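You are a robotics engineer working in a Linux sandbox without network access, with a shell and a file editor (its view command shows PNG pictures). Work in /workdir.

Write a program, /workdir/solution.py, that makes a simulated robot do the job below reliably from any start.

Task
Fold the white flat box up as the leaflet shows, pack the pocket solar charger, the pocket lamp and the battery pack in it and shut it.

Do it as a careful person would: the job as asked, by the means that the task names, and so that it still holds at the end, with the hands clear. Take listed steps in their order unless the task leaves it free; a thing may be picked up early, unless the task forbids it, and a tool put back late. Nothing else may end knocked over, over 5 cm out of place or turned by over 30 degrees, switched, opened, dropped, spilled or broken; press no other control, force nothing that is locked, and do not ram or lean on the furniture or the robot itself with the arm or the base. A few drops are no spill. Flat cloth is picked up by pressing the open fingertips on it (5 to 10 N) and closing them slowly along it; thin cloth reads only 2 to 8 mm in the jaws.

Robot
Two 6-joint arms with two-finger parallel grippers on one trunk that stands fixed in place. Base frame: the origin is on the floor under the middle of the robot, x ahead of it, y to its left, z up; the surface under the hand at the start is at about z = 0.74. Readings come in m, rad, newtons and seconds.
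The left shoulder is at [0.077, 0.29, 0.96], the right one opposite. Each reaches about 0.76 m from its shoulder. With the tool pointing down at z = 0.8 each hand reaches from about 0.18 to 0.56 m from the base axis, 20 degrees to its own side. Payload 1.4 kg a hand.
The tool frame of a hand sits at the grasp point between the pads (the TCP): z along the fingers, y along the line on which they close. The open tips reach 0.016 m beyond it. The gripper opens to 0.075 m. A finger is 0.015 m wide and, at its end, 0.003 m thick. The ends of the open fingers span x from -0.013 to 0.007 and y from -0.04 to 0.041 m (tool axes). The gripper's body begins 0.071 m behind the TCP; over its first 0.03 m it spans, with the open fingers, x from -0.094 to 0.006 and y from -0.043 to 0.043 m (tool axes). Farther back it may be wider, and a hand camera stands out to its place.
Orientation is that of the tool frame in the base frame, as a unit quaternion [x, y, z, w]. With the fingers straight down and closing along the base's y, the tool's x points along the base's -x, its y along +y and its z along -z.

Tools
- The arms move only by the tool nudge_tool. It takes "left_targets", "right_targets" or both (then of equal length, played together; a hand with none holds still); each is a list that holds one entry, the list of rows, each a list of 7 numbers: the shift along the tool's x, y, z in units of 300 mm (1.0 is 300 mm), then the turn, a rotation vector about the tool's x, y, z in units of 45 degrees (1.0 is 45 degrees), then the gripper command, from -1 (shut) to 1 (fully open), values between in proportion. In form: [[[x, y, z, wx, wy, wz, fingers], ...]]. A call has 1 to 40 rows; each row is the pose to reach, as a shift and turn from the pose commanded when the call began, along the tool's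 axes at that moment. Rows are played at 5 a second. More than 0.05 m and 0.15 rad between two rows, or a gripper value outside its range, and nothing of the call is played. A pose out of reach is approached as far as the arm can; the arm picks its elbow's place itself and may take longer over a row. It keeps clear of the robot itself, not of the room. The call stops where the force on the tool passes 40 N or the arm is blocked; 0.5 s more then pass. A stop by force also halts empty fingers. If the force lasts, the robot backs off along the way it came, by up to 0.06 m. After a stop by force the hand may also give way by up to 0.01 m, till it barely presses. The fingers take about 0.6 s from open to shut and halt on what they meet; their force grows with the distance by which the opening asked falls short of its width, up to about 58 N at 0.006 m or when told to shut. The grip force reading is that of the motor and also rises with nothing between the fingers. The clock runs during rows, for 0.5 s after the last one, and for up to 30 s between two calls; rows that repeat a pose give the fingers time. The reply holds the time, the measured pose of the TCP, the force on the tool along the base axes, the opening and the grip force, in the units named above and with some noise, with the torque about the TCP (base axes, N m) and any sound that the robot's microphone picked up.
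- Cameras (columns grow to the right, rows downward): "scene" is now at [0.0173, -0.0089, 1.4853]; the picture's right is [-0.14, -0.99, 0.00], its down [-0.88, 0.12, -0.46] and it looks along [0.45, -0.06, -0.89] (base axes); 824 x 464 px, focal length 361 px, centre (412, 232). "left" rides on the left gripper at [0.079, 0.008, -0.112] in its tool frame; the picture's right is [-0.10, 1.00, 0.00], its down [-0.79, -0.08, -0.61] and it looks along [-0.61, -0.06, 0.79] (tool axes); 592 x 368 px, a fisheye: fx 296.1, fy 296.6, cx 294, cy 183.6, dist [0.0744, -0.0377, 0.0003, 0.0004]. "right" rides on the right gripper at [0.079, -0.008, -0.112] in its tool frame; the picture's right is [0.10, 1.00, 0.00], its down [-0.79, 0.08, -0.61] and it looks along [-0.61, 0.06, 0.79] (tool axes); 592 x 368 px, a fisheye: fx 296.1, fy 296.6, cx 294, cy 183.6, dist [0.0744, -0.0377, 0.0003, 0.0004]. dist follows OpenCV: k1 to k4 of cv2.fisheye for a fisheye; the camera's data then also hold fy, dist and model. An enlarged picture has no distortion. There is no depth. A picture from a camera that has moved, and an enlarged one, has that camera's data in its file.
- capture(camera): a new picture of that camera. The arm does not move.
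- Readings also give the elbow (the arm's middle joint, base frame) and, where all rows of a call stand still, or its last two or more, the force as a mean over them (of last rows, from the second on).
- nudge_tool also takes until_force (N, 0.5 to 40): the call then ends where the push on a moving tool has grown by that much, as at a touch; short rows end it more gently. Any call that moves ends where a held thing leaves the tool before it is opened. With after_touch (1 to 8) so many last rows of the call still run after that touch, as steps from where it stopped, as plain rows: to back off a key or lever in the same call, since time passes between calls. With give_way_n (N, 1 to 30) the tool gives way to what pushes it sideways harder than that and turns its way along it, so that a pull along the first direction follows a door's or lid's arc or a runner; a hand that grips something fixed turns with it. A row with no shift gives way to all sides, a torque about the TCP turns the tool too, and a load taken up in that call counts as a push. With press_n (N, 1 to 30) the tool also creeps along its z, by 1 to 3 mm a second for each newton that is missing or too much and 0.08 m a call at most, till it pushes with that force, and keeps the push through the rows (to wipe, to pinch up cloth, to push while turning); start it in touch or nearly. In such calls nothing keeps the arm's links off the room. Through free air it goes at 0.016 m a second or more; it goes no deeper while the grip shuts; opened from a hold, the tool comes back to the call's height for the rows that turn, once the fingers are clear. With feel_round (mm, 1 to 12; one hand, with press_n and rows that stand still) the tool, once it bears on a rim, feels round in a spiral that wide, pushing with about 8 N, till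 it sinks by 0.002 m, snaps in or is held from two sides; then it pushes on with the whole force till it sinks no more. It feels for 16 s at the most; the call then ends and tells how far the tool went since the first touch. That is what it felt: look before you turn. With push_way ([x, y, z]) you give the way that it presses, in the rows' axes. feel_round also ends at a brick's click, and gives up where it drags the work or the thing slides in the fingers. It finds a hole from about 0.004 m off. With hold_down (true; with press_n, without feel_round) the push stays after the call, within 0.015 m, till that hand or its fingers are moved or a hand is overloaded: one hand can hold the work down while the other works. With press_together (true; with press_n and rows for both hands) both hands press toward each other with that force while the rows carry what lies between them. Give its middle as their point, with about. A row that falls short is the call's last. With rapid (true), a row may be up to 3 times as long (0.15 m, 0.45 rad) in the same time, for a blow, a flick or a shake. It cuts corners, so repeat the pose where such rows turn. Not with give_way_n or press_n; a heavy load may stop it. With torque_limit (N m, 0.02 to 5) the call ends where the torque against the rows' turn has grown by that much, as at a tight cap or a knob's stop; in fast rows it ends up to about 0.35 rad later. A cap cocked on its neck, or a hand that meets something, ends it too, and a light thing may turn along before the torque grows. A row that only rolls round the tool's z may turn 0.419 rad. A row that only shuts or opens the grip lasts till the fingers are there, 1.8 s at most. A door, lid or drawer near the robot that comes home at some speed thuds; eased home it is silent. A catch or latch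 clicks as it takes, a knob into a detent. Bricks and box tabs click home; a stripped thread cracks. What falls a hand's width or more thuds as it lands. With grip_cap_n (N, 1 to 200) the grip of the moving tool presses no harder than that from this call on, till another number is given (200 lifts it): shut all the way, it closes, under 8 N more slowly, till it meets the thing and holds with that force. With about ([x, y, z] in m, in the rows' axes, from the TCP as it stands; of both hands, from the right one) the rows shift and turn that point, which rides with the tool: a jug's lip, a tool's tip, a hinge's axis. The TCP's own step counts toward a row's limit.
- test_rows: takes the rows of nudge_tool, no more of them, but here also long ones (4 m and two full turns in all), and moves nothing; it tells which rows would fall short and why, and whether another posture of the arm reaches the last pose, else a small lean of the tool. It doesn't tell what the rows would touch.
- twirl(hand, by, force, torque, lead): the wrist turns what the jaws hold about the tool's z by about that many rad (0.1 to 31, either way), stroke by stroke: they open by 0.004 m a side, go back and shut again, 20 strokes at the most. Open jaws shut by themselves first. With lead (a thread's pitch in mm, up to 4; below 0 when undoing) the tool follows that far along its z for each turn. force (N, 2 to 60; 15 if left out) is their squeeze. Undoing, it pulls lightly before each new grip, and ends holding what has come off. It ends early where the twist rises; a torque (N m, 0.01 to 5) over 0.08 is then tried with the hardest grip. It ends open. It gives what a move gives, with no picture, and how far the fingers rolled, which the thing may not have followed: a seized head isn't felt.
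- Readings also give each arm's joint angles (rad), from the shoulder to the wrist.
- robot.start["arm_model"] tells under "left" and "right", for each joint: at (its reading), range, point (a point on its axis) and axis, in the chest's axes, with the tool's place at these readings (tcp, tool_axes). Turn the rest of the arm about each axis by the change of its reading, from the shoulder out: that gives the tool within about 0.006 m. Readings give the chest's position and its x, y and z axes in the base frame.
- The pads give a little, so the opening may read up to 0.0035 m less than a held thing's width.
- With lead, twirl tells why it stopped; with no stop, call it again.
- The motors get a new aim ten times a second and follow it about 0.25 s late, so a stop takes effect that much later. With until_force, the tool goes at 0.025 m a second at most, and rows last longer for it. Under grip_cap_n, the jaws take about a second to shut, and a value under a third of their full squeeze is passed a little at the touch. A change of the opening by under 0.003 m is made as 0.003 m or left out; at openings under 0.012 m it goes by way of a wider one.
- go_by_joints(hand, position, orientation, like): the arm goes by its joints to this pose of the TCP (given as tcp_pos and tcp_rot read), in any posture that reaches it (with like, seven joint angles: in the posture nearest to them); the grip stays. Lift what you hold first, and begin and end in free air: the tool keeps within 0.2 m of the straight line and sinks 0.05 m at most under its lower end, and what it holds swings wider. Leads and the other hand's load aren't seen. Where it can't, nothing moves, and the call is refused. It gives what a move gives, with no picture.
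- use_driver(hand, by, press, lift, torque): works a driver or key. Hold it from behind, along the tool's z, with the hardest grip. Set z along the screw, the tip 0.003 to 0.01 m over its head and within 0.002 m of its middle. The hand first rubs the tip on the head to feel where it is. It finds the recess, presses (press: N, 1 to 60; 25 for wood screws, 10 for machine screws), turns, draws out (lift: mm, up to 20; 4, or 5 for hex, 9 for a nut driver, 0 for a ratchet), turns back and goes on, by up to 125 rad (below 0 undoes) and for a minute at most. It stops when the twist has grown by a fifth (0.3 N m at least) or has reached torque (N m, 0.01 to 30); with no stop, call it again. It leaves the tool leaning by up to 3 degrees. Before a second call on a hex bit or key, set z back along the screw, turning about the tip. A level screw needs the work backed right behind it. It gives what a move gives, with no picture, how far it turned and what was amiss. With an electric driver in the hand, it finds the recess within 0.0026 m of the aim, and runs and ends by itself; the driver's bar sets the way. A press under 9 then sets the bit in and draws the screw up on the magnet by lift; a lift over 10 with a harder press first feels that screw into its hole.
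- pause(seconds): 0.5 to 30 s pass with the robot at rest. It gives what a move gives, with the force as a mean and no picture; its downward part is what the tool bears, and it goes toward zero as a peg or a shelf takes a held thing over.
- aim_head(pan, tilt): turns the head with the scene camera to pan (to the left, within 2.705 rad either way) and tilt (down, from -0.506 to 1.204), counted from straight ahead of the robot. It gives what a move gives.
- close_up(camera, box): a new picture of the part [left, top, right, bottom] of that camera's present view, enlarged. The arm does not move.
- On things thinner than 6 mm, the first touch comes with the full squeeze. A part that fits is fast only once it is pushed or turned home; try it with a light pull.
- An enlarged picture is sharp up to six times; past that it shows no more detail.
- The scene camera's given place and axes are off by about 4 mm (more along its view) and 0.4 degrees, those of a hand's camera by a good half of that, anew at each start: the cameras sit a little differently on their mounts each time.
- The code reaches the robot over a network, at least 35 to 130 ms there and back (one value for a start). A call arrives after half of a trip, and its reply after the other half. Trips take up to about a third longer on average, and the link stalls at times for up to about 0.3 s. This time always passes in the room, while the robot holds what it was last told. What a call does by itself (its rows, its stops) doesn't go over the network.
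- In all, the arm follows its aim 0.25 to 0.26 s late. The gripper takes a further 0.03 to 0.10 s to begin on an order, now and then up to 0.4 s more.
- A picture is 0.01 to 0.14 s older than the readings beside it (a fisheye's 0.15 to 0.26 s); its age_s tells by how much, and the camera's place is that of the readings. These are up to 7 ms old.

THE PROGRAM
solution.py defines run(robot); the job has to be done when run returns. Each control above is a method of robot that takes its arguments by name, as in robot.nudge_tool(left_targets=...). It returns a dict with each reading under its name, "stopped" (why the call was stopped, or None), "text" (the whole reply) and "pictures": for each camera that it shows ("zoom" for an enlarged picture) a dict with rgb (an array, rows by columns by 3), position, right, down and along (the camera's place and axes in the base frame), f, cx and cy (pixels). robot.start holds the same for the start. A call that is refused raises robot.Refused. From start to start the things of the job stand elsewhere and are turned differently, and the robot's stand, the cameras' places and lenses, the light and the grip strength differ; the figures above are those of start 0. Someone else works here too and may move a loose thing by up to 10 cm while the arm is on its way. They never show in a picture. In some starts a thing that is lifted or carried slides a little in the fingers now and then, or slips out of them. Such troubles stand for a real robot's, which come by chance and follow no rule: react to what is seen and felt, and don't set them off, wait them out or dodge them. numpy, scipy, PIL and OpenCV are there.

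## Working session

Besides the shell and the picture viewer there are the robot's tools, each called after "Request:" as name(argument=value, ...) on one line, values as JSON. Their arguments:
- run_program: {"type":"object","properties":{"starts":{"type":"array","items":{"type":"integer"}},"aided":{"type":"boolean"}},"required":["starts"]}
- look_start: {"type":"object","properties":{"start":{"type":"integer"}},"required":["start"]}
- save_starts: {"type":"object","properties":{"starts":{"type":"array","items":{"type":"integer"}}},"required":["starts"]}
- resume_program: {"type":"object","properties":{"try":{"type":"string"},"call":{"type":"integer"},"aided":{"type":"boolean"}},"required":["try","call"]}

Start 0 reads:
clock: 0.0
left_tcp_pos: [0.3098, 0.1244, 0.988]
left_tcp_rot: [0.0, 1.0, -0.002, -0.001]
left_ft_force: [-0.2, -0.3, -0.2]
left_wrist_torque: [0.01, -0.01, -0.01]
left_grip_width: 0.075
left_gripper_force: 0.0
left_joint angles: [0.536, 0.271, 0.0, 1.485, 1.386, 1.566, 0.536]
left_elbow: [0.138, 0.254, 1.2141]
right_tcp_pos: [0.3444, -0.192, 0.9506]
right_tcp_rot: [0.0, 1.0, 0.003, -0.002]
right_ft_force: [-0.4, -0.5, 0.6]
right_wrist_torque: [-0.01, -0.05, 0.01]
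right_grip_width: 0.075
right_gripper_force: 0.1
right_joint angles: [0.314, 0.288, 0.0, 1.613, 1.244, 1.566, 0.316]
right_elbow: [0.15, -0.271, 1.2128]
chest position: [-0.0, 0.0001, 0.9599]
chest axes: [[1.0, 0.0, 0.0], [0.0, 1.0, 0.0], [0.0, 0.0, 1.0]]
head pan, tilt: [-0.138, 1.096]
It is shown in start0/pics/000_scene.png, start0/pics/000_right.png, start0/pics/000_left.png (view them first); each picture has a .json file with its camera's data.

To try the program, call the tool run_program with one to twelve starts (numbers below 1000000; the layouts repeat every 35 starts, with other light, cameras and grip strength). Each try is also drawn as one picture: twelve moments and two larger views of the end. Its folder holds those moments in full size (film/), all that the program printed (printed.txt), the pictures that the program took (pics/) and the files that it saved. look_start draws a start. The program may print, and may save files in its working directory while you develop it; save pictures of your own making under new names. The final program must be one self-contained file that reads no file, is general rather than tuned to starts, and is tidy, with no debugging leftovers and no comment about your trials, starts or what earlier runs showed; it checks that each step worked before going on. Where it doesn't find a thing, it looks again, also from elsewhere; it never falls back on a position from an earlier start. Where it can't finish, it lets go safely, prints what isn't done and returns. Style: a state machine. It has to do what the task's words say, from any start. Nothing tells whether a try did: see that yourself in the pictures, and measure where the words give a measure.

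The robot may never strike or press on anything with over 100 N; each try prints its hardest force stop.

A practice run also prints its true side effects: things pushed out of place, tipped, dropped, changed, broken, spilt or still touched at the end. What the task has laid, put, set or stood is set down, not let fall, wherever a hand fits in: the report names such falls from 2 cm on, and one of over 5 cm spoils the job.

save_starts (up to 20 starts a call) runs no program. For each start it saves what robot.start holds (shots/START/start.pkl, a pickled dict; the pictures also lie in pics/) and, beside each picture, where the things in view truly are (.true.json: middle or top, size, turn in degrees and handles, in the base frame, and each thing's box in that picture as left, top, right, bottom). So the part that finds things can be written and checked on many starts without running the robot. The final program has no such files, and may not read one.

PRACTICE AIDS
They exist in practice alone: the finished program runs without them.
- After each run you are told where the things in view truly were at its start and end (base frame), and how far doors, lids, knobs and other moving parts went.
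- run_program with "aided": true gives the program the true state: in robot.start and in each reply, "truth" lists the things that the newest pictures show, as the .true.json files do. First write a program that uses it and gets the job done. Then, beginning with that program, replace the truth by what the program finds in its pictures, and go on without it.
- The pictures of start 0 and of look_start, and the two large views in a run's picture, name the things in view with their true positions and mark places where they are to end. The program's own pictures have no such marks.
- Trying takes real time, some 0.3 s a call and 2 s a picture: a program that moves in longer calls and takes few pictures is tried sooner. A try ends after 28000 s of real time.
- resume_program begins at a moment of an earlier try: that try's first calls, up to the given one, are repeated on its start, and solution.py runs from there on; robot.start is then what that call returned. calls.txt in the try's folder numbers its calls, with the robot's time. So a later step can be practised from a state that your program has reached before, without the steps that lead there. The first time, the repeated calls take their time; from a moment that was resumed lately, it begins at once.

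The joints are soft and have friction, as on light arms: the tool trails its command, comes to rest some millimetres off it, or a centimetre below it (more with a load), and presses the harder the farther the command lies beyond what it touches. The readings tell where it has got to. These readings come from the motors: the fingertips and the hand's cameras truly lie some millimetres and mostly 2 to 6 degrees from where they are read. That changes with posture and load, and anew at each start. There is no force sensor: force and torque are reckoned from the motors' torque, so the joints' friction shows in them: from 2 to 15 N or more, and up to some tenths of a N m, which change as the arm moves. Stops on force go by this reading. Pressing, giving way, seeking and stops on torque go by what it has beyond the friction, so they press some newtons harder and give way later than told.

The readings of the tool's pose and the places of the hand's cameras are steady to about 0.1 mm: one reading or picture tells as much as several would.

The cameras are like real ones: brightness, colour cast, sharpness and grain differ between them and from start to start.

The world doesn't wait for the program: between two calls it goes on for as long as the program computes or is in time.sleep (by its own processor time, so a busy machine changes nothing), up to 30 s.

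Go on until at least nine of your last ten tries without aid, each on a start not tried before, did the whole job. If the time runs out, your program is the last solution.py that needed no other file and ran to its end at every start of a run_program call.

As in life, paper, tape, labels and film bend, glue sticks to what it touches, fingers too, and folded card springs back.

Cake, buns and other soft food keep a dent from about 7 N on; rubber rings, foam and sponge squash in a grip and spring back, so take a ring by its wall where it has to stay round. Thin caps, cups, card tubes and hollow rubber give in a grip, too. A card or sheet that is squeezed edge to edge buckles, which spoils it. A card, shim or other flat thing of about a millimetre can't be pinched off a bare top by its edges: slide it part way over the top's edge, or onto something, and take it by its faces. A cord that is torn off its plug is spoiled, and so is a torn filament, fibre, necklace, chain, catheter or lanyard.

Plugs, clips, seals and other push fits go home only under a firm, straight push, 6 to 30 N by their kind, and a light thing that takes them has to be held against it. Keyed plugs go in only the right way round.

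```bash
cd /workdir; ls -laR . | head -50; cat start0/pics/*.json; nproc; free -g; python3 -V; pip list 2>/dev/null
```

```text
.:
total 16
drwxr-xr-x  4 agent agent 4096 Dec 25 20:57 .
drwxr-xr-x 22 root  root  4096 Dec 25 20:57 ..
drwxr-xr-x  2 agent agent 4096 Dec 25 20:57 pics
drwxr-xr-x  3 agent agent 4096 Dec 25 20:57 start0

./pics:
total 8
drwxr-xr-x 2 agent agent 4096 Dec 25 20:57 .
drwxr-xr-x 4 agent agent 4096 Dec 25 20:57 ..

./start0:
total 12
drwxr-xr-x 3 agent agent 4096 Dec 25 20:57 .
drwxr-xr-x 4 agent agent 4096 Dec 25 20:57 ..
drwxr-xr-x 2 agent agent 4096 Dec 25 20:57 pics

./start0/pics:
total 1208
drwxr-xr-x 2 agent agent   4096 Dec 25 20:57 .
drwxr-xr-x 3 agent agent   4096 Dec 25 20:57 ..
-rw-r--r-- 1 agent agent    274 Jan  1  1970 000_left.json
-rw-r--r-- 1 agent agent 350431 Jan  1  1970 000_left.png
-rw-r--r-- 1 agent agent    275 Jan  1  1970 000_right.json
-rw-r--r-- 1 agent agent 283486 Jan  1  1970 000_right.png
-rw-r--r-- 1 agent agent    200 Jan  1  1970 000_scene.json
-rw-r--r-- 1 agent agent 575252 Jan  1  1970 000_scene.png
{"position": [0.231, 0.1321, 1.1004], "right": [0.0984, 0.9952, -0.0032], "down": [0.7882, -0.076, 0.6106], "along": [0.6075, -0.0626, -0.7919], "f": 296.1, "cx": 294.0, "cy": 183.6, "fy": 296.6, "dist": [0.0744, -0.0377, 0.0003, 0.0004], "model": "fisheye", "age_s": 0.234}{"position": [0.2654, -0.2005, 1.0632], "right": [-0.0963, 0.9953, 0.0062], "down": [0.7893, 0.0727, 0.6097], "along": [0.6064, 0.0637, -0.7926], "f": 296.1, "cx": 294.0, "cy": 183.6, "fy": 296.6, "dist": [0.0744, -0.0377, 0.0003, 0.0004], "model": "fisheye", "age_s": 0.196}{"position": [0.0173, -0.0089, 1.4853], "right": [-0.1381, -0.9904, 0.0], "down": [-0.8808, 0.1228, -0.4572], "along": [0.4529, -0.0631, -0.8893], "f": 361.4, "cx": 412.0, "cy":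 232.0, "age_s": 0.103}2
               total        used        free      shared  buff/cache   available
Mem:               3           0           3           0           0           3
Swap:              0           0           0
Python 3.13.15
```

View /workdir/start0/pics/000_scene.png

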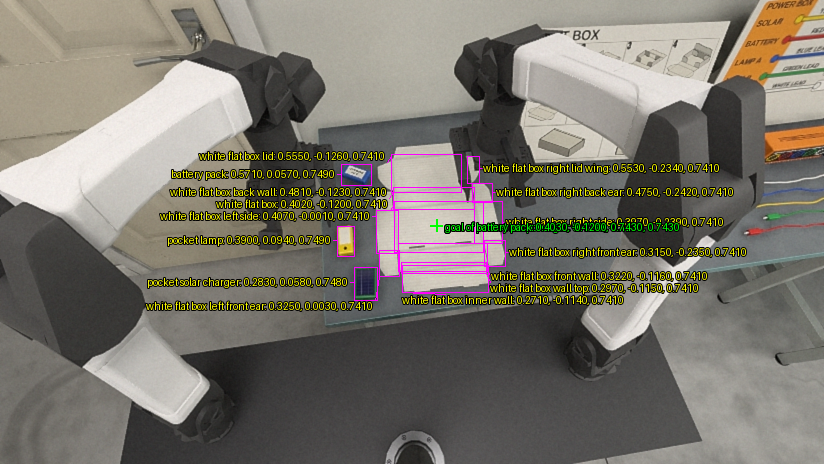

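View /workdir/start0/pics/000_right.png

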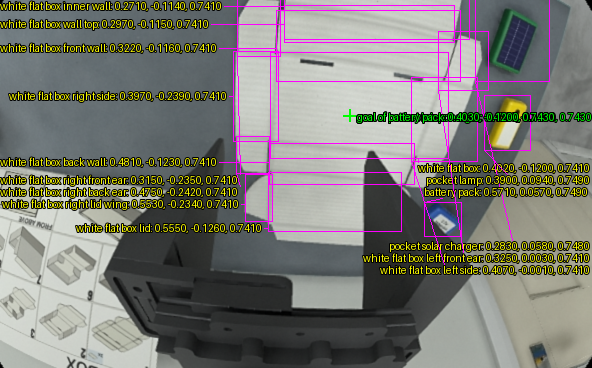

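View /workdir/start0/pics/000_left.png

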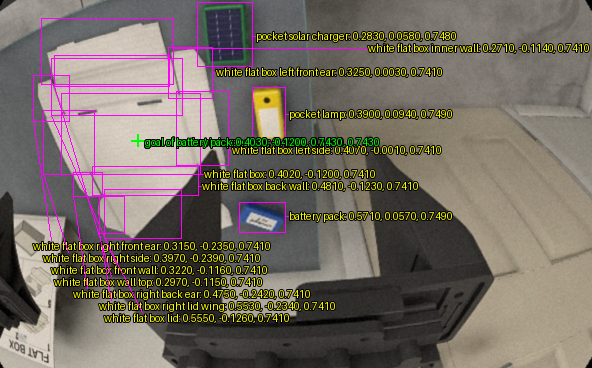

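Request:
save_starts(starts=[0,1,2,3,4,5,6,7,8,9,10,11,12,13,14,15,16,17,18,19])

```text
shots/0: start.pkl, pics/000_scene.true.json, pics/000_right.true.json, pics/000_left.true.json
shots/1: start.pkl, pics/000_scene.true.json, pics/000_right.true.json, pics/000_left.true.json
shots/2: start.pkl, pics/000_scene.true.json, pics/000_right.true.json, pics/000_left.true.json
shots/3: start.pkl, pics/000_scene.true.json, pics/000_right.true.json, pics/000_left.true.json
shots/4: start.pkl, pics/000_scene.true.json, pics/000_right.true.json, pics/000_left.true.json
shots/5: start.pkl, pics/000_scene.true.json, pics/000_right.true.json, pics/000_left.true.json
shots/6: start.pkl, pics/000_scene.true.json, pics/000_right.true.json, pics/000_left.true.json
shots/7: start.pkl, pics/000_scene.true.json, pics/000_right.true.json, pics/000_left.true.json
shots/8: start.pkl, pics/000_scene.true.json, pics/000_right.true.json, pics/000_left.true.json
shots/9: start.pkl, pics/000_scene.true.json, pics/000_right.true.json, pics/000_left.true.json
shots/10: start.pkl, pics/000_scene.true.json, pics/000_right.true.json, pics/000_left.true.json
shots/11: start.pkl, pics/000_scene.true.json, pics/000_right.true.json, pics/000_left.true.json
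shots/12: start.pkl, pics/000_scene.true.json, pics/000_right.true.json, pics/000_left.true.json
shots/13: start.pkl, pics/000_scene.true.json, pics/000_right.true.json, pics/000_left.true.json
shots/14: start.pkl, pics/000_scene.true.json, pics/000_right.true.json, pics/000_left.true.json
shots/15: start.pkl, pics/000_scene.true.json, pics/000_right.true.json, pics/000_left.true.json
shots/16: start.pkl, pics/000_scene.true.json, pics/000_right.true.json, pics/000_left.true.json
shots/17: start.pkl, pics/000_scene.true.json, pics/000_right.true.json, pics/000_left.true.json
shots/18: start.pkl, pics/000_scene.true.json, pics/000_right.true.json, pics/000_left.true.json
shots/19: start.pkl, pics/000_scene.true.json, pics/000_right.true.json, pics/000_left.true.json
```

```bash
cd /workdir; ls -R shots | head -30; cat shots/0/pics/*scene*.true.json; python3 -c "
import numpy, scipy, PIL, cv2; print(numpy.__version__, scipy.__version__, PIL.__version__, cv2.__version__)"; python3 -c "import mujoco" ; python3 -c "import matplotlib"; which gcc g++ cc
```

```text
shots:
0
1
10
11
12
13
14
15
16
17
18
19
2
3
4
5
6
7
8
9

shots/0:
pics
start.pkl

shots/0/pics:
000_left.json
000_left.png
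000_left.true.json
{"time_s": 0.0, "things": [{"name": "white flat box", "centre": [0.402, -0.12, 0.741], "size": [0.193, 0.113, 0.003], "yaw": -92.0, "tilt": 0, "foot_top_z": [0.74, 0.743], "box": [394, 201, 483, 252]}, {"name": "pocket solar charger", "centre": [0.283, 0.058, 0.748], "size": [0.048, 0.07, 0.016], "yaw": -95.0, "tilt": 0, "foot_top_z": [0.74, 0.756], "box": [354, 267, 377, 300]}, {"name": "white flat box inside", "top": [0.403, -0.12, 0.743], "size": [0.166, 0.076], "yaw": -92.0}, {"name": "pocket lamp", "centre": [0.39, 0.094, 0.749], "size": [0.034, 0.07, 0.018], "yaw": -91.0, "tilt": 0, "foot_top_z": [0.74, 0.758], "box": [337, 226, 354, 256]}, {"name": "battery pack", "centre": [0.571, 0.057, 0.749], "size": [0.038, 0.069, 0.019], "yaw": -32.0, "tilt": 0, "foot_top_z": [0.74, 0.759], "box": [341, 164, 371, 185]}, {"name": "white flat box right front ear", "centre": [0.315, -0.235, 0.741], "handles": [[0.293, -0.23, 0.741]], "moves": "turns", "axis": [0.04, 1.0, 0.0], "pivot": [0.343, -0.237, 0.741], "now": -0.0, "shut_open": [90.0, 0.0], "box": [484, 240, 505, 266]}, {"name": "white flat box right side", "centre": [0.397, -0.239, 0.741], "moves": "turns", "axis": [-1.0, 0.04, 0.0], "pivot": [0.398, -0.216, 0.741], "now": 0.0, "shut_open": [90.0, 0.0], "box": [474, 201, 502, 243]}, {"name": "white flat box front wall", "centre": [0.322, -0.116, 0.741], "moves": "turns", "axis": [0.04, 1.0, 0.0], "pivot": [0.345, -0.117, 0.741], "now": -0.0, "shut_open": [90.0, 0.0], "box": [398, 243, 487, 271]}, {"name": "white flat box wall top", "centre": [0.297, -0.115, 0.741], "moves": "turns", "axis": [0.04, 1.0, 0.0], "pivot": [0.3, -0.115, 0.741], "now": -0.0, "shut_open": [90.0, 0.0], "box": [401, 262, 486, 273]}, {"name": "white flat box inner wall", "centre":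 [0.271, -0.114, 0.741], "handles": [[0.257, -0.114, 0.741]], "moves": "turns", "axis": [0.04, 1.0, 0.0], "pivot": [0.293, -0.115, 0.741], "now": -0.0, "shut_open": [90.0, 0.0], "box": [402, 265, 488, 292]}, {"name": "white flat box right back ear", "centre": [0.475, -0.242, 0.741], "handles": [[0.494, -0.238, 0.741]], "moves": "turns", "axis": [-0.04, -1.0, 0.0], "pivot": [0.45, -0.242, 0.741], "now": 0.0, "shut_open": [90.0, 0.0], "box": [472, 183, 492, 202]}, {"name": "white flat box back wall", "centre": [0.481, -0.123, 0.741], "moves": "turns", "axis": [-0.04, -1.0, 0.0], "pivot": [0.458, -0.122, 0.741], "now": -0.0, "shut_open": [90.0, 0.0], "box": [393, 187, 474, 209]}, {"name": "white flat box left front ear", "centre": [0.325, 0.003, 0.741], "handles": [[0.302, -0.006, 0.741]], "moves": "turns", "axis": [0.04, 1.0, 0.0], "pivot": [0.354, 0.002, 0.741], "now": -0.0, "shut_open": [90.0, 0.0], "box": [379, 250, 399, 276]}, {"name": "white flat box left side", "centre": [0.407, -0.001, 0.741], "moves": "turns", "axis": [1.0, -0.04, 0.0], "pivot": [0.406, -0.023, 0.741], "now": 0.0, "shut_open": [90.0, 0.0], "box": [376, 210, 398, 253]}, {"name": "white flat box right lid wing", "centre": [0.553, -0.234, 0.741], "handles": [[0.563, -0.248, 0.741]], "moves": "turns", "axis": [-1.0, 0.04, 0.0], "pivot": [0.551, -0.218, 0.741], "now": 0.0, "shut_open": [90.0, 0.0], "box": [467, 156, 479, 183]}, {"name": "white flat box lid", "centre": [0.555, -0.126, 0.741], "moves": "turns", "axis": [-0.04, -1.0, 0.0], "pivot": [0.503, -0.124, 0.741], "now": -0.0, "shut_open": [90.0, 0.0], "box": [391, 154, 461, 192]}]}2.3.5 1.16.1 12.3.0 4.12.0Traceback (most recent call last):
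  File "<string>", line 1, in <module>
    import matplotlib
ModuleNotFoundError: No module named 'matplotlib'
which: no gcc in (/usr/local/sbin:/usr/local/bin:/usr/sbin:/usr/bin:/sbin:/bin)
which: no g++ in (/usr/local/sbin:/usr/local/bin:/usr/sbin:/usr/bin:/sbin:/bin)
which: no cc in (/usr/local/sbin:/usr/local/bin:/usr/sbin:/usr/bin:/sbin:/bin)
```

Request:
save_starts(starts=[20,21,22,23,24,25,26,27,28,29,30,31,32,33,34,35,36,37,38,39])

```text
shots/20: start.pkl, pics/000_scene.true.json, pics/000_right.true.json, pics/000_left.true.json
shots/21: start.pkl, pics/000_scene.true.json, pics/000_right.true.json, pics/000_left.true.json
shots/22: start.pkl, pics/000_scene.true.json, pics/000_right.true.json, pics/000_left.true.json
shots/23: start.pkl, pics/000_scene.true.json, pics/000_right.true.json, pics/000_left.true.json
shots/24: start.pkl, pics/000_scene.true.json, pics/000_right.true.json, pics/000_left.true.json
shots/25: start.pkl, pics/000_scene.true.json, pics/000_right.true.json, pics/000_left.true.json
shots/26: start.pkl, pics/000_scene.true.json, pics/000_right.true.json, pics/000_left.true.json
shots/27: start.pkl, pics/000_scene.true.json, pics/000_right.true.json, pics/000_left.true.json
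shots/28: start.pkl, pics/000_scene.true.json, pics/000_right.true.json, pics/000_left.true.json
shots/29: start.pkl, pics/000_scene.true.json, pics/000_right.true.json, pics/000_left.true.json
shots/30: start.pkl, pics/000_scene.true.json, pics/000_right.true.json, pics/000_left.true.json
shots/31: start.pkl, pics/000_scene.true.json, pics/000_right.true.json, pics/000_left.true.json
shots/32: start.pkl, pics/000_scene.true.json, pics/000_right.true.json, pics/000_left.true.json
shots/33: start.pkl, pics/000_scene.true.json, pics/000_right.true.json, pics/000_left.true.json
shots/34: start.pkl, pics/000_scene.true.json, pics/000_right.true.json, pics/000_left.true.json
shots/35: start.pkl, pics/000_scene.true.json, pics/000_right.true.json, pics/000_left.true.json
shots/36: start.pkl, pics/000_scene.true.json, pics/000_right.true.json, pics/000_left.true.json
shots/37: start.pkl, pics/000_scene.true.json, pics/000_right.true.json, pics/000_left.true.json
shots/38: start.pkl, pics/000_scene.true.json, pics/000_right.true.json, pics/000_left.true.json
shots/39: start.pkl, pics/000_scene.true.json, pics/000_right.true.json, pics/000_left.true.json
```

```bash
cd /workdir; python3 -c "
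import pickle
s=pickle.load(open('shots/0/start.pkl','rb'))
for k,v in s.items():
    if k=='pictures':
        for c,p in v.items(): print(c,{a:(b if a!='rgb' else b.shape) for a,b in p.items()})
    else: print(k,v)
"
python3 - <<'E'
from PIL import Image
import glob
ims=[Image.open(f'/workdir/shots/{i}/pics/000_scene.png') for i in range(12)]
W,H=ims[0].size
M=Image.new('RGB',(W*2,H*3))
for k in range(6): M.paste(ims[k],((k%2)*W,(k//2)*H))
M.save('/workdir/pics/m0.png')
for k in range(6): M.paste(ims[k+6],((k%2)*W,(k//2)*H))
M.save('/workdir/pics/m1.png')
E
```

```text
stopped None
text clock: 0.0
left_tcp_pos: [0.3098, 0.1244, 0.988]
left_tcp_rot: [0.0, 1.0, -0.002, -0.001]
left_ft_force: [-0.2, -0.3, -0.2]
left_wrist_torque: [0.01, -0.01, -0.01]
left_grip_width: 0.075
left_gripper_force: 0.0
left_joint angles: [0.536, 0.271, 0.0, 1.485, 1.386, 1.566, 0.536]
left_elbow: [0.138, 0.254, 1.2141]
right_tcp_pos: [0.3444, -0.192, 0.9506]
right_tcp_rot: [0.0, 1.0, 0.003, -0.002]
right_ft_force: [-0.4, -0.5, 0.6]
right_wrist_torque: [-0.01, -0.05, 0.01]
right_grip_width: 0.075
right_gripper_force: 0.1
right_joint angles: [0.314, 0.288, 0.0, 1.613, 1.244, 1.566, 0.316]
right_elbow: [0.15, -0.271, 1.2128]
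chest position: [-0.0, 0.0001, 0.9599]
chest axes: [[1.0, 0.0, 0.0], [0.0, 1.0, 0.0], [0.0, 0.0, 1.0]]
head pan, tilt: [-0.138, 1.096]
clock 0.0
left_tcp_pos [0.3098, 0.1244, 0.988]
left_tcp_rot [0.0, 1.0, -0.002, -0.001]
left_ft_force [-0.2, -0.3, -0.2]
left_wrist_torque [0.01, -0.01, -0.01]
left_grip_width 0.075
left_gripper_force 0.0
left_joint angles [0.536, 0.271, 0.0, 1.485, 1.386, 1.566, 0.536]
left_elbow [0.138, 0.254, 1.2141]
right_tcp_pos [0.3444, -0.192, 0.9506]
right_tcp_rot [0.0, 1.0, 0.003, -0.002]
right_ft_force [-0.4, -0.5, 0.6]
right_wrist_torque [-0.01, -0.05, 0.01]
right_grip_width 0.075
right_gripper_force 0.1
right_joint angles [0.314, 0.288, 0.0, 1.613, 1.244, 1.566, 0.316]
right_elbow [0.15, -0.271, 1.2128]
chest position [-0.0, 0.0001, 0.9599]
chest axes [[1.0, 0.0, 0.0], [0.0, 1.0, 0.0], [0.0, 0.0, 1.0]]
head pan, tilt [-0.138, 1.096]
scene {'position': array([ 0.0173, -0.0089,  1.4853]), 'right': array([-0.1381, -0.9904,  0.    ]), 'down': array([-0.8808,  0.1228, -0.4572]), 'along': array([ 0.4529, -0.0631, -0.8893]), 'f': 361.4, 'cx': 412.0, 'cy': 232.0, 'age_s': 0.103, 'rgb': (464, 824, 3)}
right {'position': array([ 0.2654, -0.2005,  1.0632]), 'right': array([-0.0963,  0.9953,  0.0062]), 'down': array([0.7893, 0.0727, 0.6097]), 'along': array([ 0.6064,  0.0637, -0.7926]), 'f': 296.1, 'cx': 294.0, 'cy': 183.6, 'fy': 296.6, 'dist': array([ 0.0744, -0.0377,  0.0003,  0.0004]), 'model': 'fisheye', 'age_s': 0.196, 'rgb': (368, 592, 3)}
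left {'position': array([0.231 , 0.1321, 1.1004]), 'right': array([ 0.0984,  0.9952, -0.0032]), 'down': array([ 0.7882, -0.076 ,  0.6106]), 'along': array([ 0.6075, -0.0626, -0.7919]), 'f': 296.1, 'cx': 294.0, 'cy': 183.6, 'fy': 296.6, 'dist': array([ 0.0744, -0.0377,  0.0003,  0.0004]), 'model': 'fisheye', 'age_s': 0.234, 'rgb': (368, 592, 3)}
arm_model {'left': {'at': [0.53651, 0.27053, 0.0, 1.4858, 1.38527, 1.56608, 0.53582], 'range': [[-2.58309, 3.01942], [-1.53589, 2.05949], [0.0, 0.0], [0.03491, 3.05433], [-1.53589, 1.53589], [0.03491, 3.10669], [-2.05949, 2.05949]], 'point': [[0.06, 0.3, -0.0409], [0.0772, 0.2898, 0.0], [0.0772, 0.2898, 0.0], [0.1378, 0.2537, 0.2544], [0.3543, 0.125, 0.2682], [0.3883, 0.1048, 0.1942], [0.3542, 0.1249, 0.1589]], 'axis': [[0.0, 0.0, -1.0], [0.5111, 0.8595, 0.0], [0.0, 0.0, 0.0], [0.5111, 0.8595, 0.0], [0.5111, 0.8595, 0.0], [0.8595, -0.5111, 0.0], [0.0024, 0.0041, 1.0]], 'slides': [False, False, False, False, False, False, False], 'tcp': [0.3099, 0.1244, 0.028], 'tool_axes': [[-1.0, 0.0007, 0.0024], [0.0007, 1.0, -0.0041], [-0.0024, -0.0041, -1.0]]}, 'right': {'at': [0.31433, 0.2878, 0.0, 1.61216, 1.2439, 1.56521, 0.31521], 'range': [[-2.58309, 3.01942], [-1.53589, 2.05949], [0.0, 0.0], [0.03491, 3.05433], [-1.53589, 1.53589], [0.03491, 3.10669], [-2.05949, 2.05949]], 'point': [[0.06, -0.3, -0.0409], [0.079, -0.2938, 0.0], [0.079, -0.2938, 0.0], [0.1503, -0.2706, 0.2531], [0.3892, -0.1929, 0.2307], [0.4266, -0.1808, 0.1566], [0.3889, -0.1928, 0.1214]], 'axis': [[0.0, 0.0, 1.0], [-0.3092, 0.951, 0.0], [0.0, 0.0, 0.0], [-0.3092, 0.951, 0.0], [-0.3092, 0.951, 0.0], [-0.951, -0.3092, 0.0024], [-0.004, 0.0045, -1.0]], 'slides': [False, False, False, False, False, False, False], 'tcp': [0.3444, -0.1922, -0.0094], 'tool_axes': [[-1.0, 0.0008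, 0.004], [0.0008, 1.0, 0.0045], [-0.004, 0.0045, -1.0]]}}
```

View /workdir/pics/m0.png

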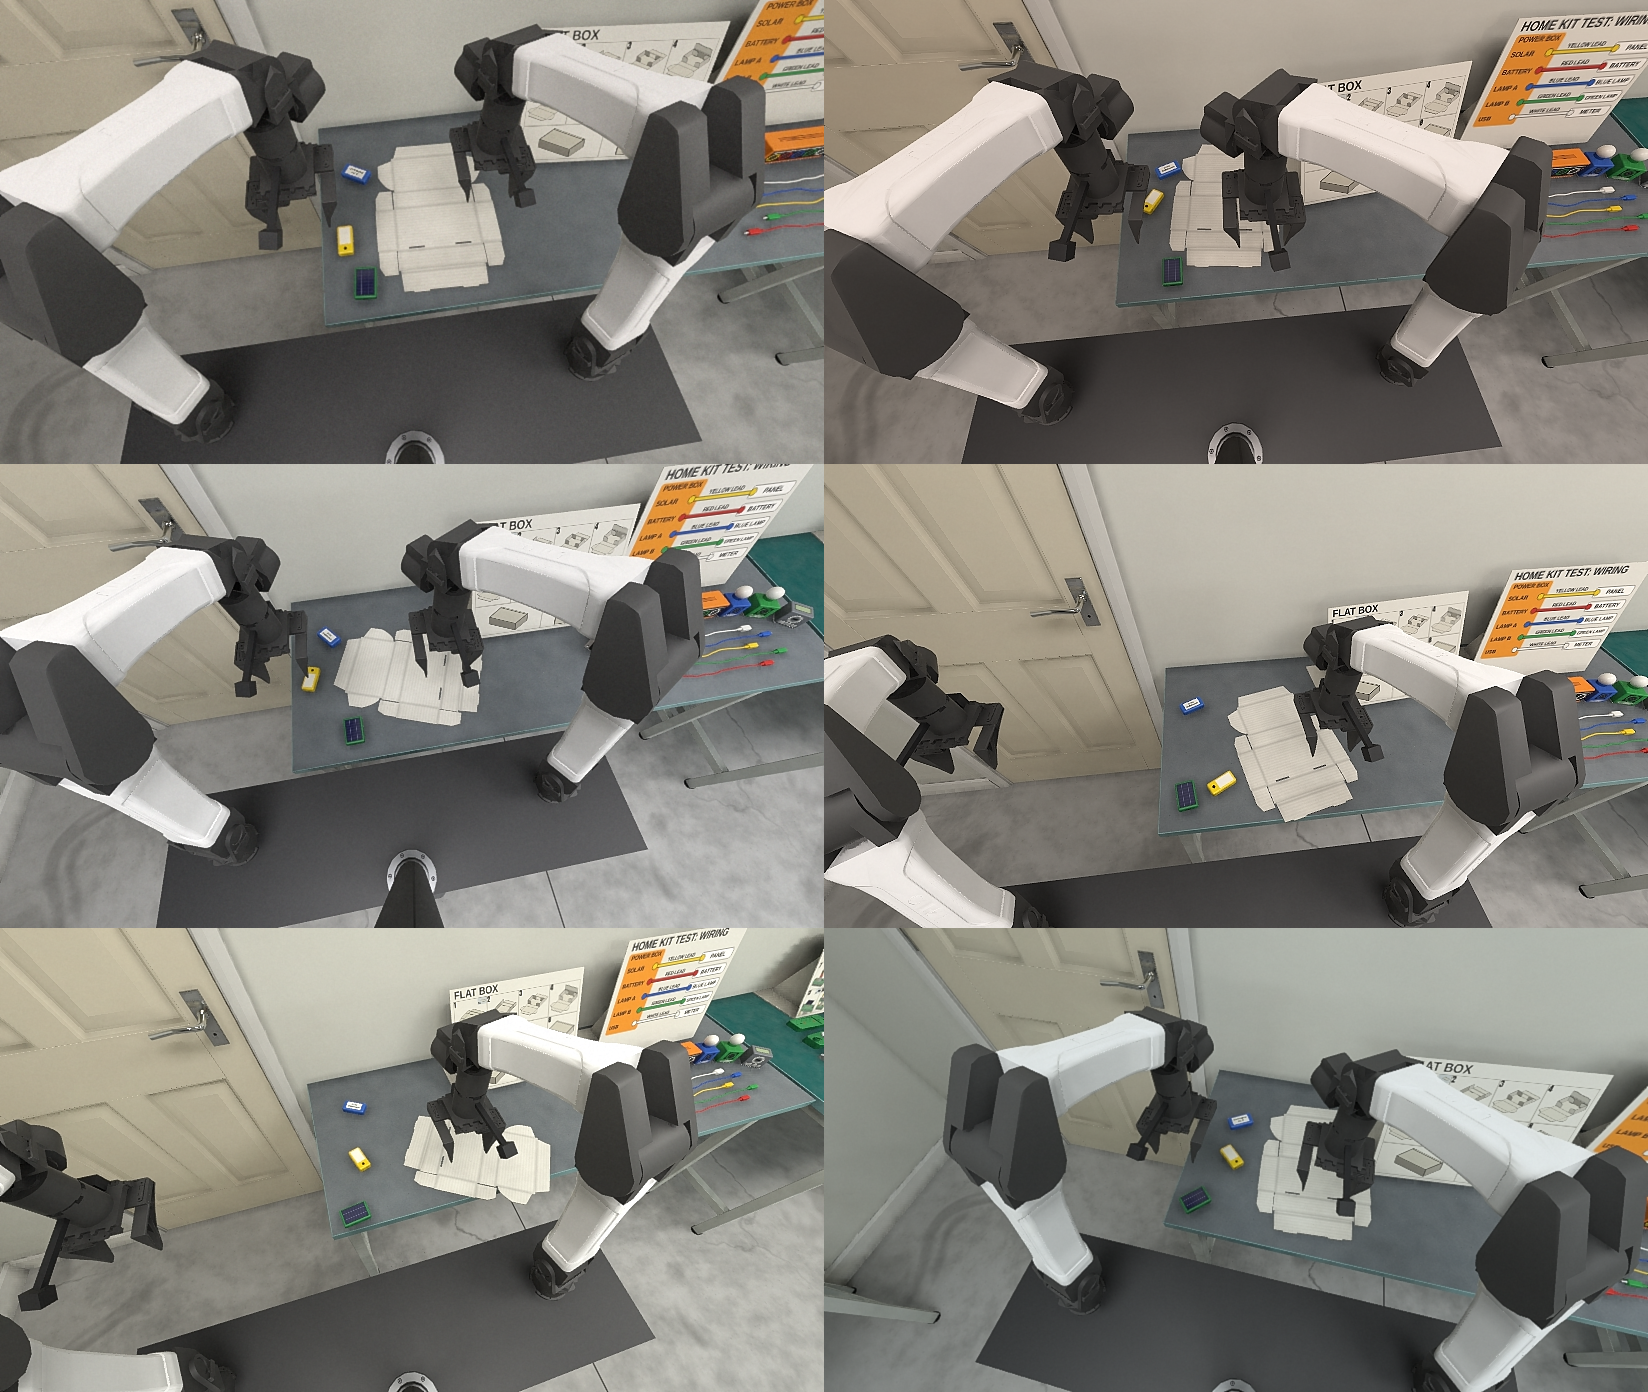

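View /workdir/pics/m1.png

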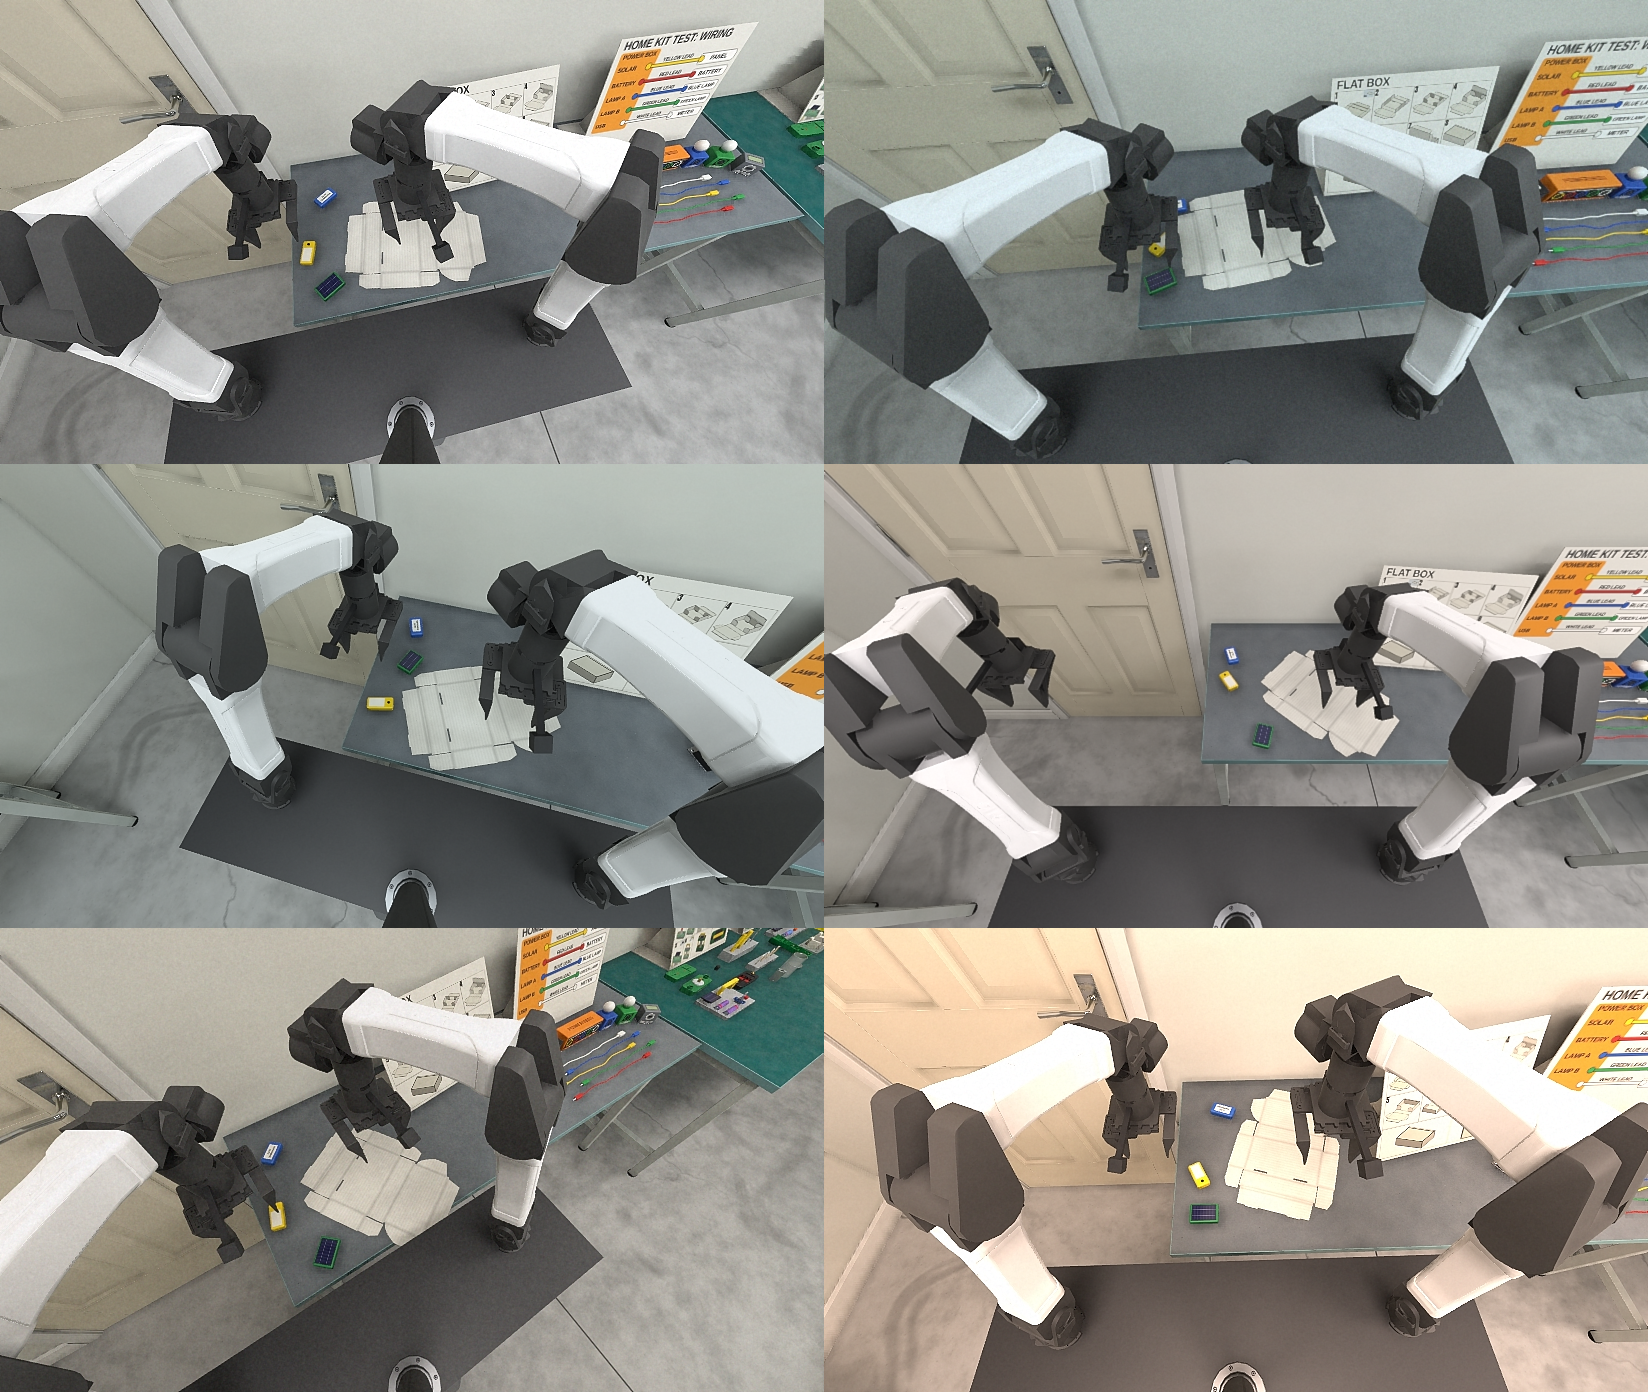

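```bash
cd /workdir; cat > tab.py <<'E'
import json,pickle,numpy as np
for i in range(40):
    T={}
    for c in ['scene','left','right']:
        for t in json.load(open(f'shots/{i}/pics/000_{c}.true.json'))['things']: T[t['name']]=t
    s=pickle.load(open(f'shots/{i}/start.pkl','rb'))
    b=T.get('white flat box')
    fw=T.get('white flat box front wall'); bw=T.get('white flat box back wall')
    d=None
    if fw and b:
        v=np.array(b['centre'])-np.array(fw['centre']); d=round(np.degrees(np.arctan2(v[1],v[0])))
    print(i,b['centre'],b['size'],b['yaw'],'lid dir',d,[ (n[:9],T[n]['centre'][:2],T[n]['yaw']) for n in ['pocket solar charger','pocket lamp','battery pack'] if n in T], s['chest position'], s['left_tcp_pos'], s['right_tcp_pos'])
    if i==0: names=set()
    names|=set(T)
print(names)
E
python3 tab.py
```

```text
0 [0.402, -0.12, 0.741] [0.193, 0.113, 0.003] -92.0 lid dir -3 [('pocket so', [0.283, 0.058], -95.0), ('pocket la', [0.39, 0.094], -91.0), ('battery p', [0.571, 0.057], -32.0)] [-0.0, 0.0001, 0.9599] [0.3098, 0.1244, 0.988] [0.3444, -0.192, 0.9506]
1 [0.478, -0.026, 0.741] [0.193, 0.113, 0.003] -96.0 lid dir -7 [('pocket so', [0.323, 0.115], -90.0), ('pocket la', [0.53, 0.168], -122.0), ('battery p', [0.634, 0.125], -158.0)] [-0.0001, 0.0, 0.96] [0.2898, 0.1671, 1.005] [0.2627, -0.0763, 0.9972]
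2 [0.415, -0.119, 0.741] [0.193, 0.113, 0.003] -20.0 lid dir 71 [('pocket so', [0.282, 0.091], 91.0), ('pocket la', [0.451, 0.192], 73.0), ('battery p', [0.582, 0.136], 128.0)] [0.0002, 0.0001, 0.96] [0.3491, 0.1854, 0.9525] [0.3059, -0.1334, 0.9522]
3 [0.417, -0.206, 0.741] [0.193, 0.113, 0.003] -78.0 lid dir 12 [('pocket so', [0.338, 0.082], -82.0), ('pocket la', [0.36, -0.007], -152.0), ('battery p', [0.615, 0.063], -157.0)] [-0.0002, 0.0001, 0.96] [0.3628, 0.4709, 0.9503] [0.3209, -0.2298, 0.951]
4 [0.452, -0.299, 0.741] [0.193, 0.113, 0.003] 149.0 lid dir -121 [('pocket so', [0.345, 0.033], -172.0), ('pocket la', [0.5, -0.009], -72.0), ('battery p', [0.69, -0.032], 150.0)] [0.0001, 0.0, 0.9601] [0.3016, 0.3959, 0.9501] [0.3217, -0.2288, 0.9523]
5 [0.46, -0.094, 0.741] [0.193, 0.113, 0.003] -86.0 lid dir 4 [('pocket so', [0.33, 0.19], 44.0), ('pocket la', [0.472, 0.13], -44.0), ('battery p', [0.594, 0.134], 31.0)] [-0.0001, -0.0003, 0.9601] [0.3351, 0.2082, 0.9503] [0.3206, -0.0883, 0.9505]
6 [0.385, -0.059, 0.741] [0.193, 0.113, 0.003] 170.0 lid dir -99 [('pocket so', [0.288, 0.149], -147.0), ('pocket la', [0.398, 0.201], 79.0), ('battery p', [0.577, 0.139], -142.0)] [-0.0, -0.0002, 0.9598] [0.3384, 0.2028, 0.9519] [0.2574, -0.0874, 1.0081]
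7 [0.478, -0.049, 0.741] [0.193, 0.113, 0.003] -173.0 lid dir -83 [('pocket so', [0.361, 0.15], -160.0), ('pocket la', [0.463, 0.147], -131.0), ('battery p', [0.576, 0.119], 7.0)] [-0.0, 0.0001, 0.9602] [0.3065, 0.1323, 0.9517] [0.3139, -0.1119, 0.9521]
8 [0.376, -0.032, 0.741] [0.193, 0.113, 0.003] -157.0 lid dir -66 [('pocket so', [0.495, 0.145], 69.0), ('pocket la', [0.345, 0.189], 14.0), ('battery p', [0.622, 0.161], -71.0)] [-0.0001, 0.0, 0.9599] [0.3649, 0.2135, 0.9517] [0.258, -0.0913, 1.0132]
9 [0.536, -0.249, 0.741] [0.193, 0.113, 0.003] 138.0 lid dir -132 [('pocket so', [0.377, -0.073], 75.0), ('pocket la', [0.569, 0.028], 121.0), ('battery p', [0.676, 0.02], 105.0)] [0.0, 0.0001, 0.9599] [0.364, 0.4695, 0.9516] [0.3628, -0.2346, 0.9514]
10 [0.401, -0.139, 0.741] [0.193, 0.113, 0.003] 122.0 lid dir -149 [('pocket so', [0.273, 0.037], -132.0), ('pocket la', [0.422, 0.103], 75.0), ('battery p', [0.606, 0.047], -133.0)] [0.0002, -0.0, 0.9601] [0.3162, 0.1053, 0.9763] [0.2972, -0.1527, 1.0143]
11 [0.45, -0.14, 0.741] [0.193, 0.113, 0.003] -107.0 lid dir -17 [('pocket so', [0.302, 0.071], 0.0), ('pocket la', [0.407, 0.087], -65.0), ('battery p', [0.617, 0.023], -21.0)] [0.0, -0.0001, 0.9599] [0.3565, 0.1697, 0.9516] [0.2923, -0.1622, 1.0245]
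12 [0.457, -0.005, 0.741] [0.193, 0.113, 0.003] 171.0 lid dir -99 [('pocket so', [0.279, 0.152], 134.0), ('pocket la', [0.417, 0.199], -160.0), ('battery p', [0.616, 0.133], 63.0)] [0.0, -0.0001, 0.96] [0.3321, 0.2146, 0.9512] [0.2688, -0.0487, 0.9527]
13 [0.486, -0.004, 0.741] [0.193, 0.113, 0.003] 99.0 lid dir -171 [('pocket so', [0.274, 0.141], -154.0), ('pocket la', [0.38, 0.198], 78.0), ('battery p', [0.519, 0.233], -55.0)] [-0.0, -0.0, 0.96] [0.2231, 0.5015, 1.005] [0.2723, -0.0273, 0.9512]
14 [0.433, -0.074, 0.741] [0.193, 0.113, 0.003] 169.0 lid dir -101 [('pocket so', [0.441, 0.149], 108.0), ('pocket la', [0.321, 0.172], 86.0), ('battery p', [0.638, 0.182], -38.0)] [0.0001, 0.0001, 0.9599] [0.3246, 0.2198, 0.9512] [0.2673, -0.0553, 0.9792]
15 [0.345, -0.11, 0.741] [0.193, 0.113, 0.003] -82.0 lid dir 8 [('pocket so', [0.302, 0.13], -12.0), ('pocket la', [0.395, 0.128], -162.0), ('battery p', [0.541, 0.074], -117.0)] [-0.0001, -0.0, 0.96] [0.3518, 0.1784, 0.9509] [0.3176, -0.1005, 0.9505]
16 [0.44, -0.086, 0.741] [0.193, 0.113, 0.003] 151.0 lid dir -119 [('pocket so', [0.249, 0.091], -83.0), ('pocket la', [0.355, 0.171], -170.0), ('battery p', [0.469, 0.128], -107.0)] [0.0, -0.0001, 0.96] [0.3046, 0.1386, 0.9862] [0.2593, -0.0852, 1.0034]
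17 [0.476, -0.129, 0.741] [0.193, 0.113, 0.003] -80.0 lid dir 9 [('pocket so', [0.294, 0.102], 91.0), ('pocket la', [0.392, 0.116], -95.0), ('battery p', [0.489, 0.117], -159.0)] [-0.0001, -0.0001, 0.9601] [0.34, 0.2017, 0.9507] [0.3104, -0.1208, 0.9506]
18 [0.495, -0.134, 0.741] [0.193, 0.113, 0.003] -98.0 lid dir -8 [('pocket so', [0.273, 0.127], 144.0), ('pocket la', [0.341, 0.042], 85.0), ('battery p', [0.542, 0.073], 59.0)] [-0.0001, -0.0001, 0.96] [0.2546, 0.0966, 1.0171] [0.2839, -0.176, 1.0007]
19 [0.328, -0.109, 0.741] [0.193, 0.113, 0.003] -80.0 lid dir 9 [('pocket so', [0.268, 0.148], -6.0), ('pocket la', [0.346, 0.199], -90.0), ('battery p', [0.451, 0.167], -110.0)] [0.0, 0.0001, 0.9599] [0.3491, 0.1843, 0.9509] [0.3207, -0.0907, 0.9504]
20 [0.363, -0.137, 0.741] [0.193, 0.113, 0.003] -78.0 lid dir 12 [('pocket so', [0.254, 0.185], -105.0), ('pocket la', [0.325, 0.086], -114.0), ('battery p', [0.48, 0.14], 65.0)] [-0.0, -0.0002, 0.9601] [0.3517, 0.1795, 0.9519] [0.258, -0.09, 1.012]
21 [0.497, -0.145, 0.741] [0.193, 0.113, 0.003] -110.0 lid dir -20 [('pocket so', [0.247, 0.071], -17.0), ('pocket la', [0.399, 0.063], 104.0), ('battery p', [0.492, 0.086], 54.0)] [-0.0001, 0.0002, 0.96] [0.3142, 0.1151, 0.9509] [0.3603, -0.1616, 0.9503]
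22 [0.235, -0.312, 0.741] [0.193, 0.113, 0.003] -135.0 lid dir -45 [('pocket so', [0.291, -0.014], -126.0), ('pocket la', [0.368, -0.118], 148.0), ('battery p', [0.444, -0.228], 156.0)] [0.0, -0.0001, 0.9602] [0.2687, -0.0277, 0.9573] [0.2361, -0.365, 0.988]
23 [0.397, -0.078, 0.741] [0.193, 0.113, 0.003] -98.0 lid dir -8 [('pocket so', [0.32, 0.171], 85.0), ('pocket la', [0.661, 0.019], 32.0), ('battery p', [0.431, 0.154], -40.0)] [0.0001, 0.0001, 0.9601] [0.3563, 0.1702, 0.9511] [0.3167, -0.1068, 0.9901]
24 [0.406, -0.22, 0.741] [0.193, 0.113, 0.003] -61.0 lid dir 29 [('pocket so', [0.33, 0.025], 148.0), ('pocket la', [0.441, 0.027], 23.0), ('battery p', [0.584, 0.058], 152.0)] [0.0001, 0.0002, 0.96] [0.3674, 0.4628, 0.9518] [0.2777, -0.1851, 1.0078]
25 [0.461, -0.025, 0.741] [0.193, 0.113, 0.003] -77.0 lid dir 13 [('pocket so', [0.323, 0.177], -72.0), ('pocket la', [0.46, 0.186], 22.0), ('battery p', [0.573, 0.176], 82.0)] [-0.0001, -0.0, 0.9599] [0.2321, 0.4941, 1.0144] [0.2686, -0.0549, 0.9812]
26 [0.38, -0.092, 0.741] [0.193, 0.113, 0.003] -71.0 lid dir 19 [('pocket so', [0.353, 0.136], -73.0), ('pocket la', [0.343, 0.226], 103.0), ('battery p', [0.487, 0.159], -62.0)] [-0.0, 0.0001, 0.96] [0.3615, 0.1557, 0.9514] [0.2654, -0.0657, 0.9992]
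27 [0.454, -0.091, 0.741] [0.193, 0.113, 0.003] -95.0 lid dir -5 [('pocket so', [0.341, 0.11], -2.0), ('pocket la', [0.433, 0.169], -133.0), ('battery p', [0.623, 0.158], -116.0)] [-0.0001, -0.0003, 0.9602] [0.3422, 0.1994, 0.9519] [0.3153, -0.1096, 0.9881]
28 [0.378, -0.088, 0.741] [0.193, 0.113, 0.003] -90.0 lid dir 0 [('pocket so', [0.356, 0.105], 56.0), ('pocket la', [0.453, 0.107], -126.0), ('battery p', [0.548, 0.113], -26.0)] [-0.0001, -0.0001, 0.9602] [0.3438, 0.1956, 0.9732] [0.3117, -0.1178, 0.9522]
29 [0.327, -0.193, 0.741] [0.193, 0.113, 0.003] -60.0 lid dir 31 [('pocket so', [0.265, 0.1], -3.0), ('pocket la', [0.365, 0.084], 12.0), ('battery p', [0.449, 0.046], -144.0)] [0.0002, 0.0, 0.9601] [0.3216, 0.0939, 0.9506] [0.3388, -0.2019, 0.9506]
30 [0.478, -0.007, 0.741] [0.193, 0.113, 0.003] -99.0 lid dir -9 [('pocket so', [0.261, 0.216], -33.0), ('pocket la', [0.37, 0.226], 22.0), ('battery p', [0.621, 0.169], 28.0)] [0.0001, 0.0001, 0.9599] [0.2986, 0.2596, 1.0115] [0.325, -0.0766, 0.9503]
31 [0.516, -0.081, 0.741] [0.193, 0.113, 0.003] 162.0 lid dir -108 [('pocket so', [0.372, 0.1], -75.0), ('pocket la', [0.474, 0.181], 87.0), ('battery p', [0.528, 0.109], 53.0)] [0.0001, -0.0, 0.96] [0.2987, 0.1492, 1.017] [0.3179, -0.098, 0.9517]
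32 [0.397, -0.235, 0.741] [0.193, 0.113, 0.003] 171.0 lid dir -99 [('pocket so', [0.321, 0.009], 29.0), ('pocket la', [0.411, -0.02], 153.0), ('battery p', [0.548, 0.043], -35.0)] [0.0002, 0.0001, 0.96] [0.268, 0.0563, 0.953] [0.3212, -0.2765, 0.9935]
33 [0.532, -0.215, 0.741] [0.193, 0.113, 0.003] 82.0 lid dir 171 [('pocket so', [0.495, 0.049], 42.0), ('pocket la', [0.618, 0.01], 9.0), ('battery p', [0.724, 0.093], -173.0)] [-0.0001, 0.0, 0.9599] [0.3573, 0.4856, 0.9508] [0.3804, -0.1952, 0.9511]
34 [0.374, -0.075, 0.741] [0.193, 0.113, 0.003] -60.0 lid dir 30 [('pocket so', [0.293, 0.124], 122.0), ('pocket la', [0.492, 0.178], -12.0), ('battery p', [0.589, 0.162], 105.0)] [0.0001, 0.0001, 0.96] [0.3402, 0.1969, 0.9522] [0.3157, -0.1057, 0.9518]
35 [0.402, -0.12, 0.741] [0.193, 0.113, 0.003] -92.0 lid dir -3 [('pocket so', [0.283, 0.058], -95.0), ('pocket la', [0.39, 0.094], -91.0), ('battery p', [0.571, 0.057], -32.0)] [0.0002, -0.0, 0.9598] [0.3205, 0.0993, 0.9505] [0.3438, -0.1931, 0.9506]
36 [0.478, -0.026, 0.741] [0.193, 0.113, 0.003] -96.0 lid dir -7 [('pocket so', [0.323, 0.115], -90.0), ('pocket la', [0.53, 0.168], -122.0), ('battery p', [0.634, 0.125], -157.0)] [-0.0001, -0.0001, 0.9601] [0.2966, 0.1539, 1.0156] [0.3262, -0.0728, 0.95]
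37 [0.416, -0.119, 0.741] [0.193, 0.113, 0.003] -20.0 lid dir 70 [('pocket so', [0.282, 0.091], 91.0), ('pocket la', [0.451, 0.193], 73.0), ('battery p', [0.582, 0.136], 128.0)] [-0.0001, 0.0, 0.96] [0.3555, 0.1703, 0.9516] [0.2586, -0.085, 1.0086]
38 [0.417, -0.206, 0.741] [0.193, 0.113, 0.003] -78.0 lid dir 12 [('pocket so', [0.338, 0.082], -82.0), ('pocket la', [0.36, -0.007], -152.0), ('battery p', [0.615, 0.063], -157.0)] [-0.0001, 0.0001, 0.9599] [0.3635, 0.4703, 0.9514] [0.36, -0.2364, 0.9505]
39 [0.452, -0.299, 0.741] [0.193, 0.113, 0.003] 149.0 lid dir -121 [('pocket so', [0.345, 0.033], -172.0), ('pocket la', [0.5, -0.009], -72.0), ('battery p', [0.69, -0.032], 150.0)] [-0.0002, -0.0, 0.96] [0.3013, 0.396, 0.9509] [0.3144, -0.2385, 0.952]
{'white flat box lid', 'white flat box right lid wing', 'white flat box left lid wing', 'white flat box right side', 'white flat box left side', 'white flat box', 'white flat box front wall', 'white flat box inner wall', 'white flat box back wall', 'white flat box right front ear', 'white flat box left front ear', 'white flat box left back ear', 'white flat box lid flap', 'pocket solar charger', 'white flat box inside', 'white flat box right back ear', 'pocket lamp', 'white flat box wall top', 'battery pack'}
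```

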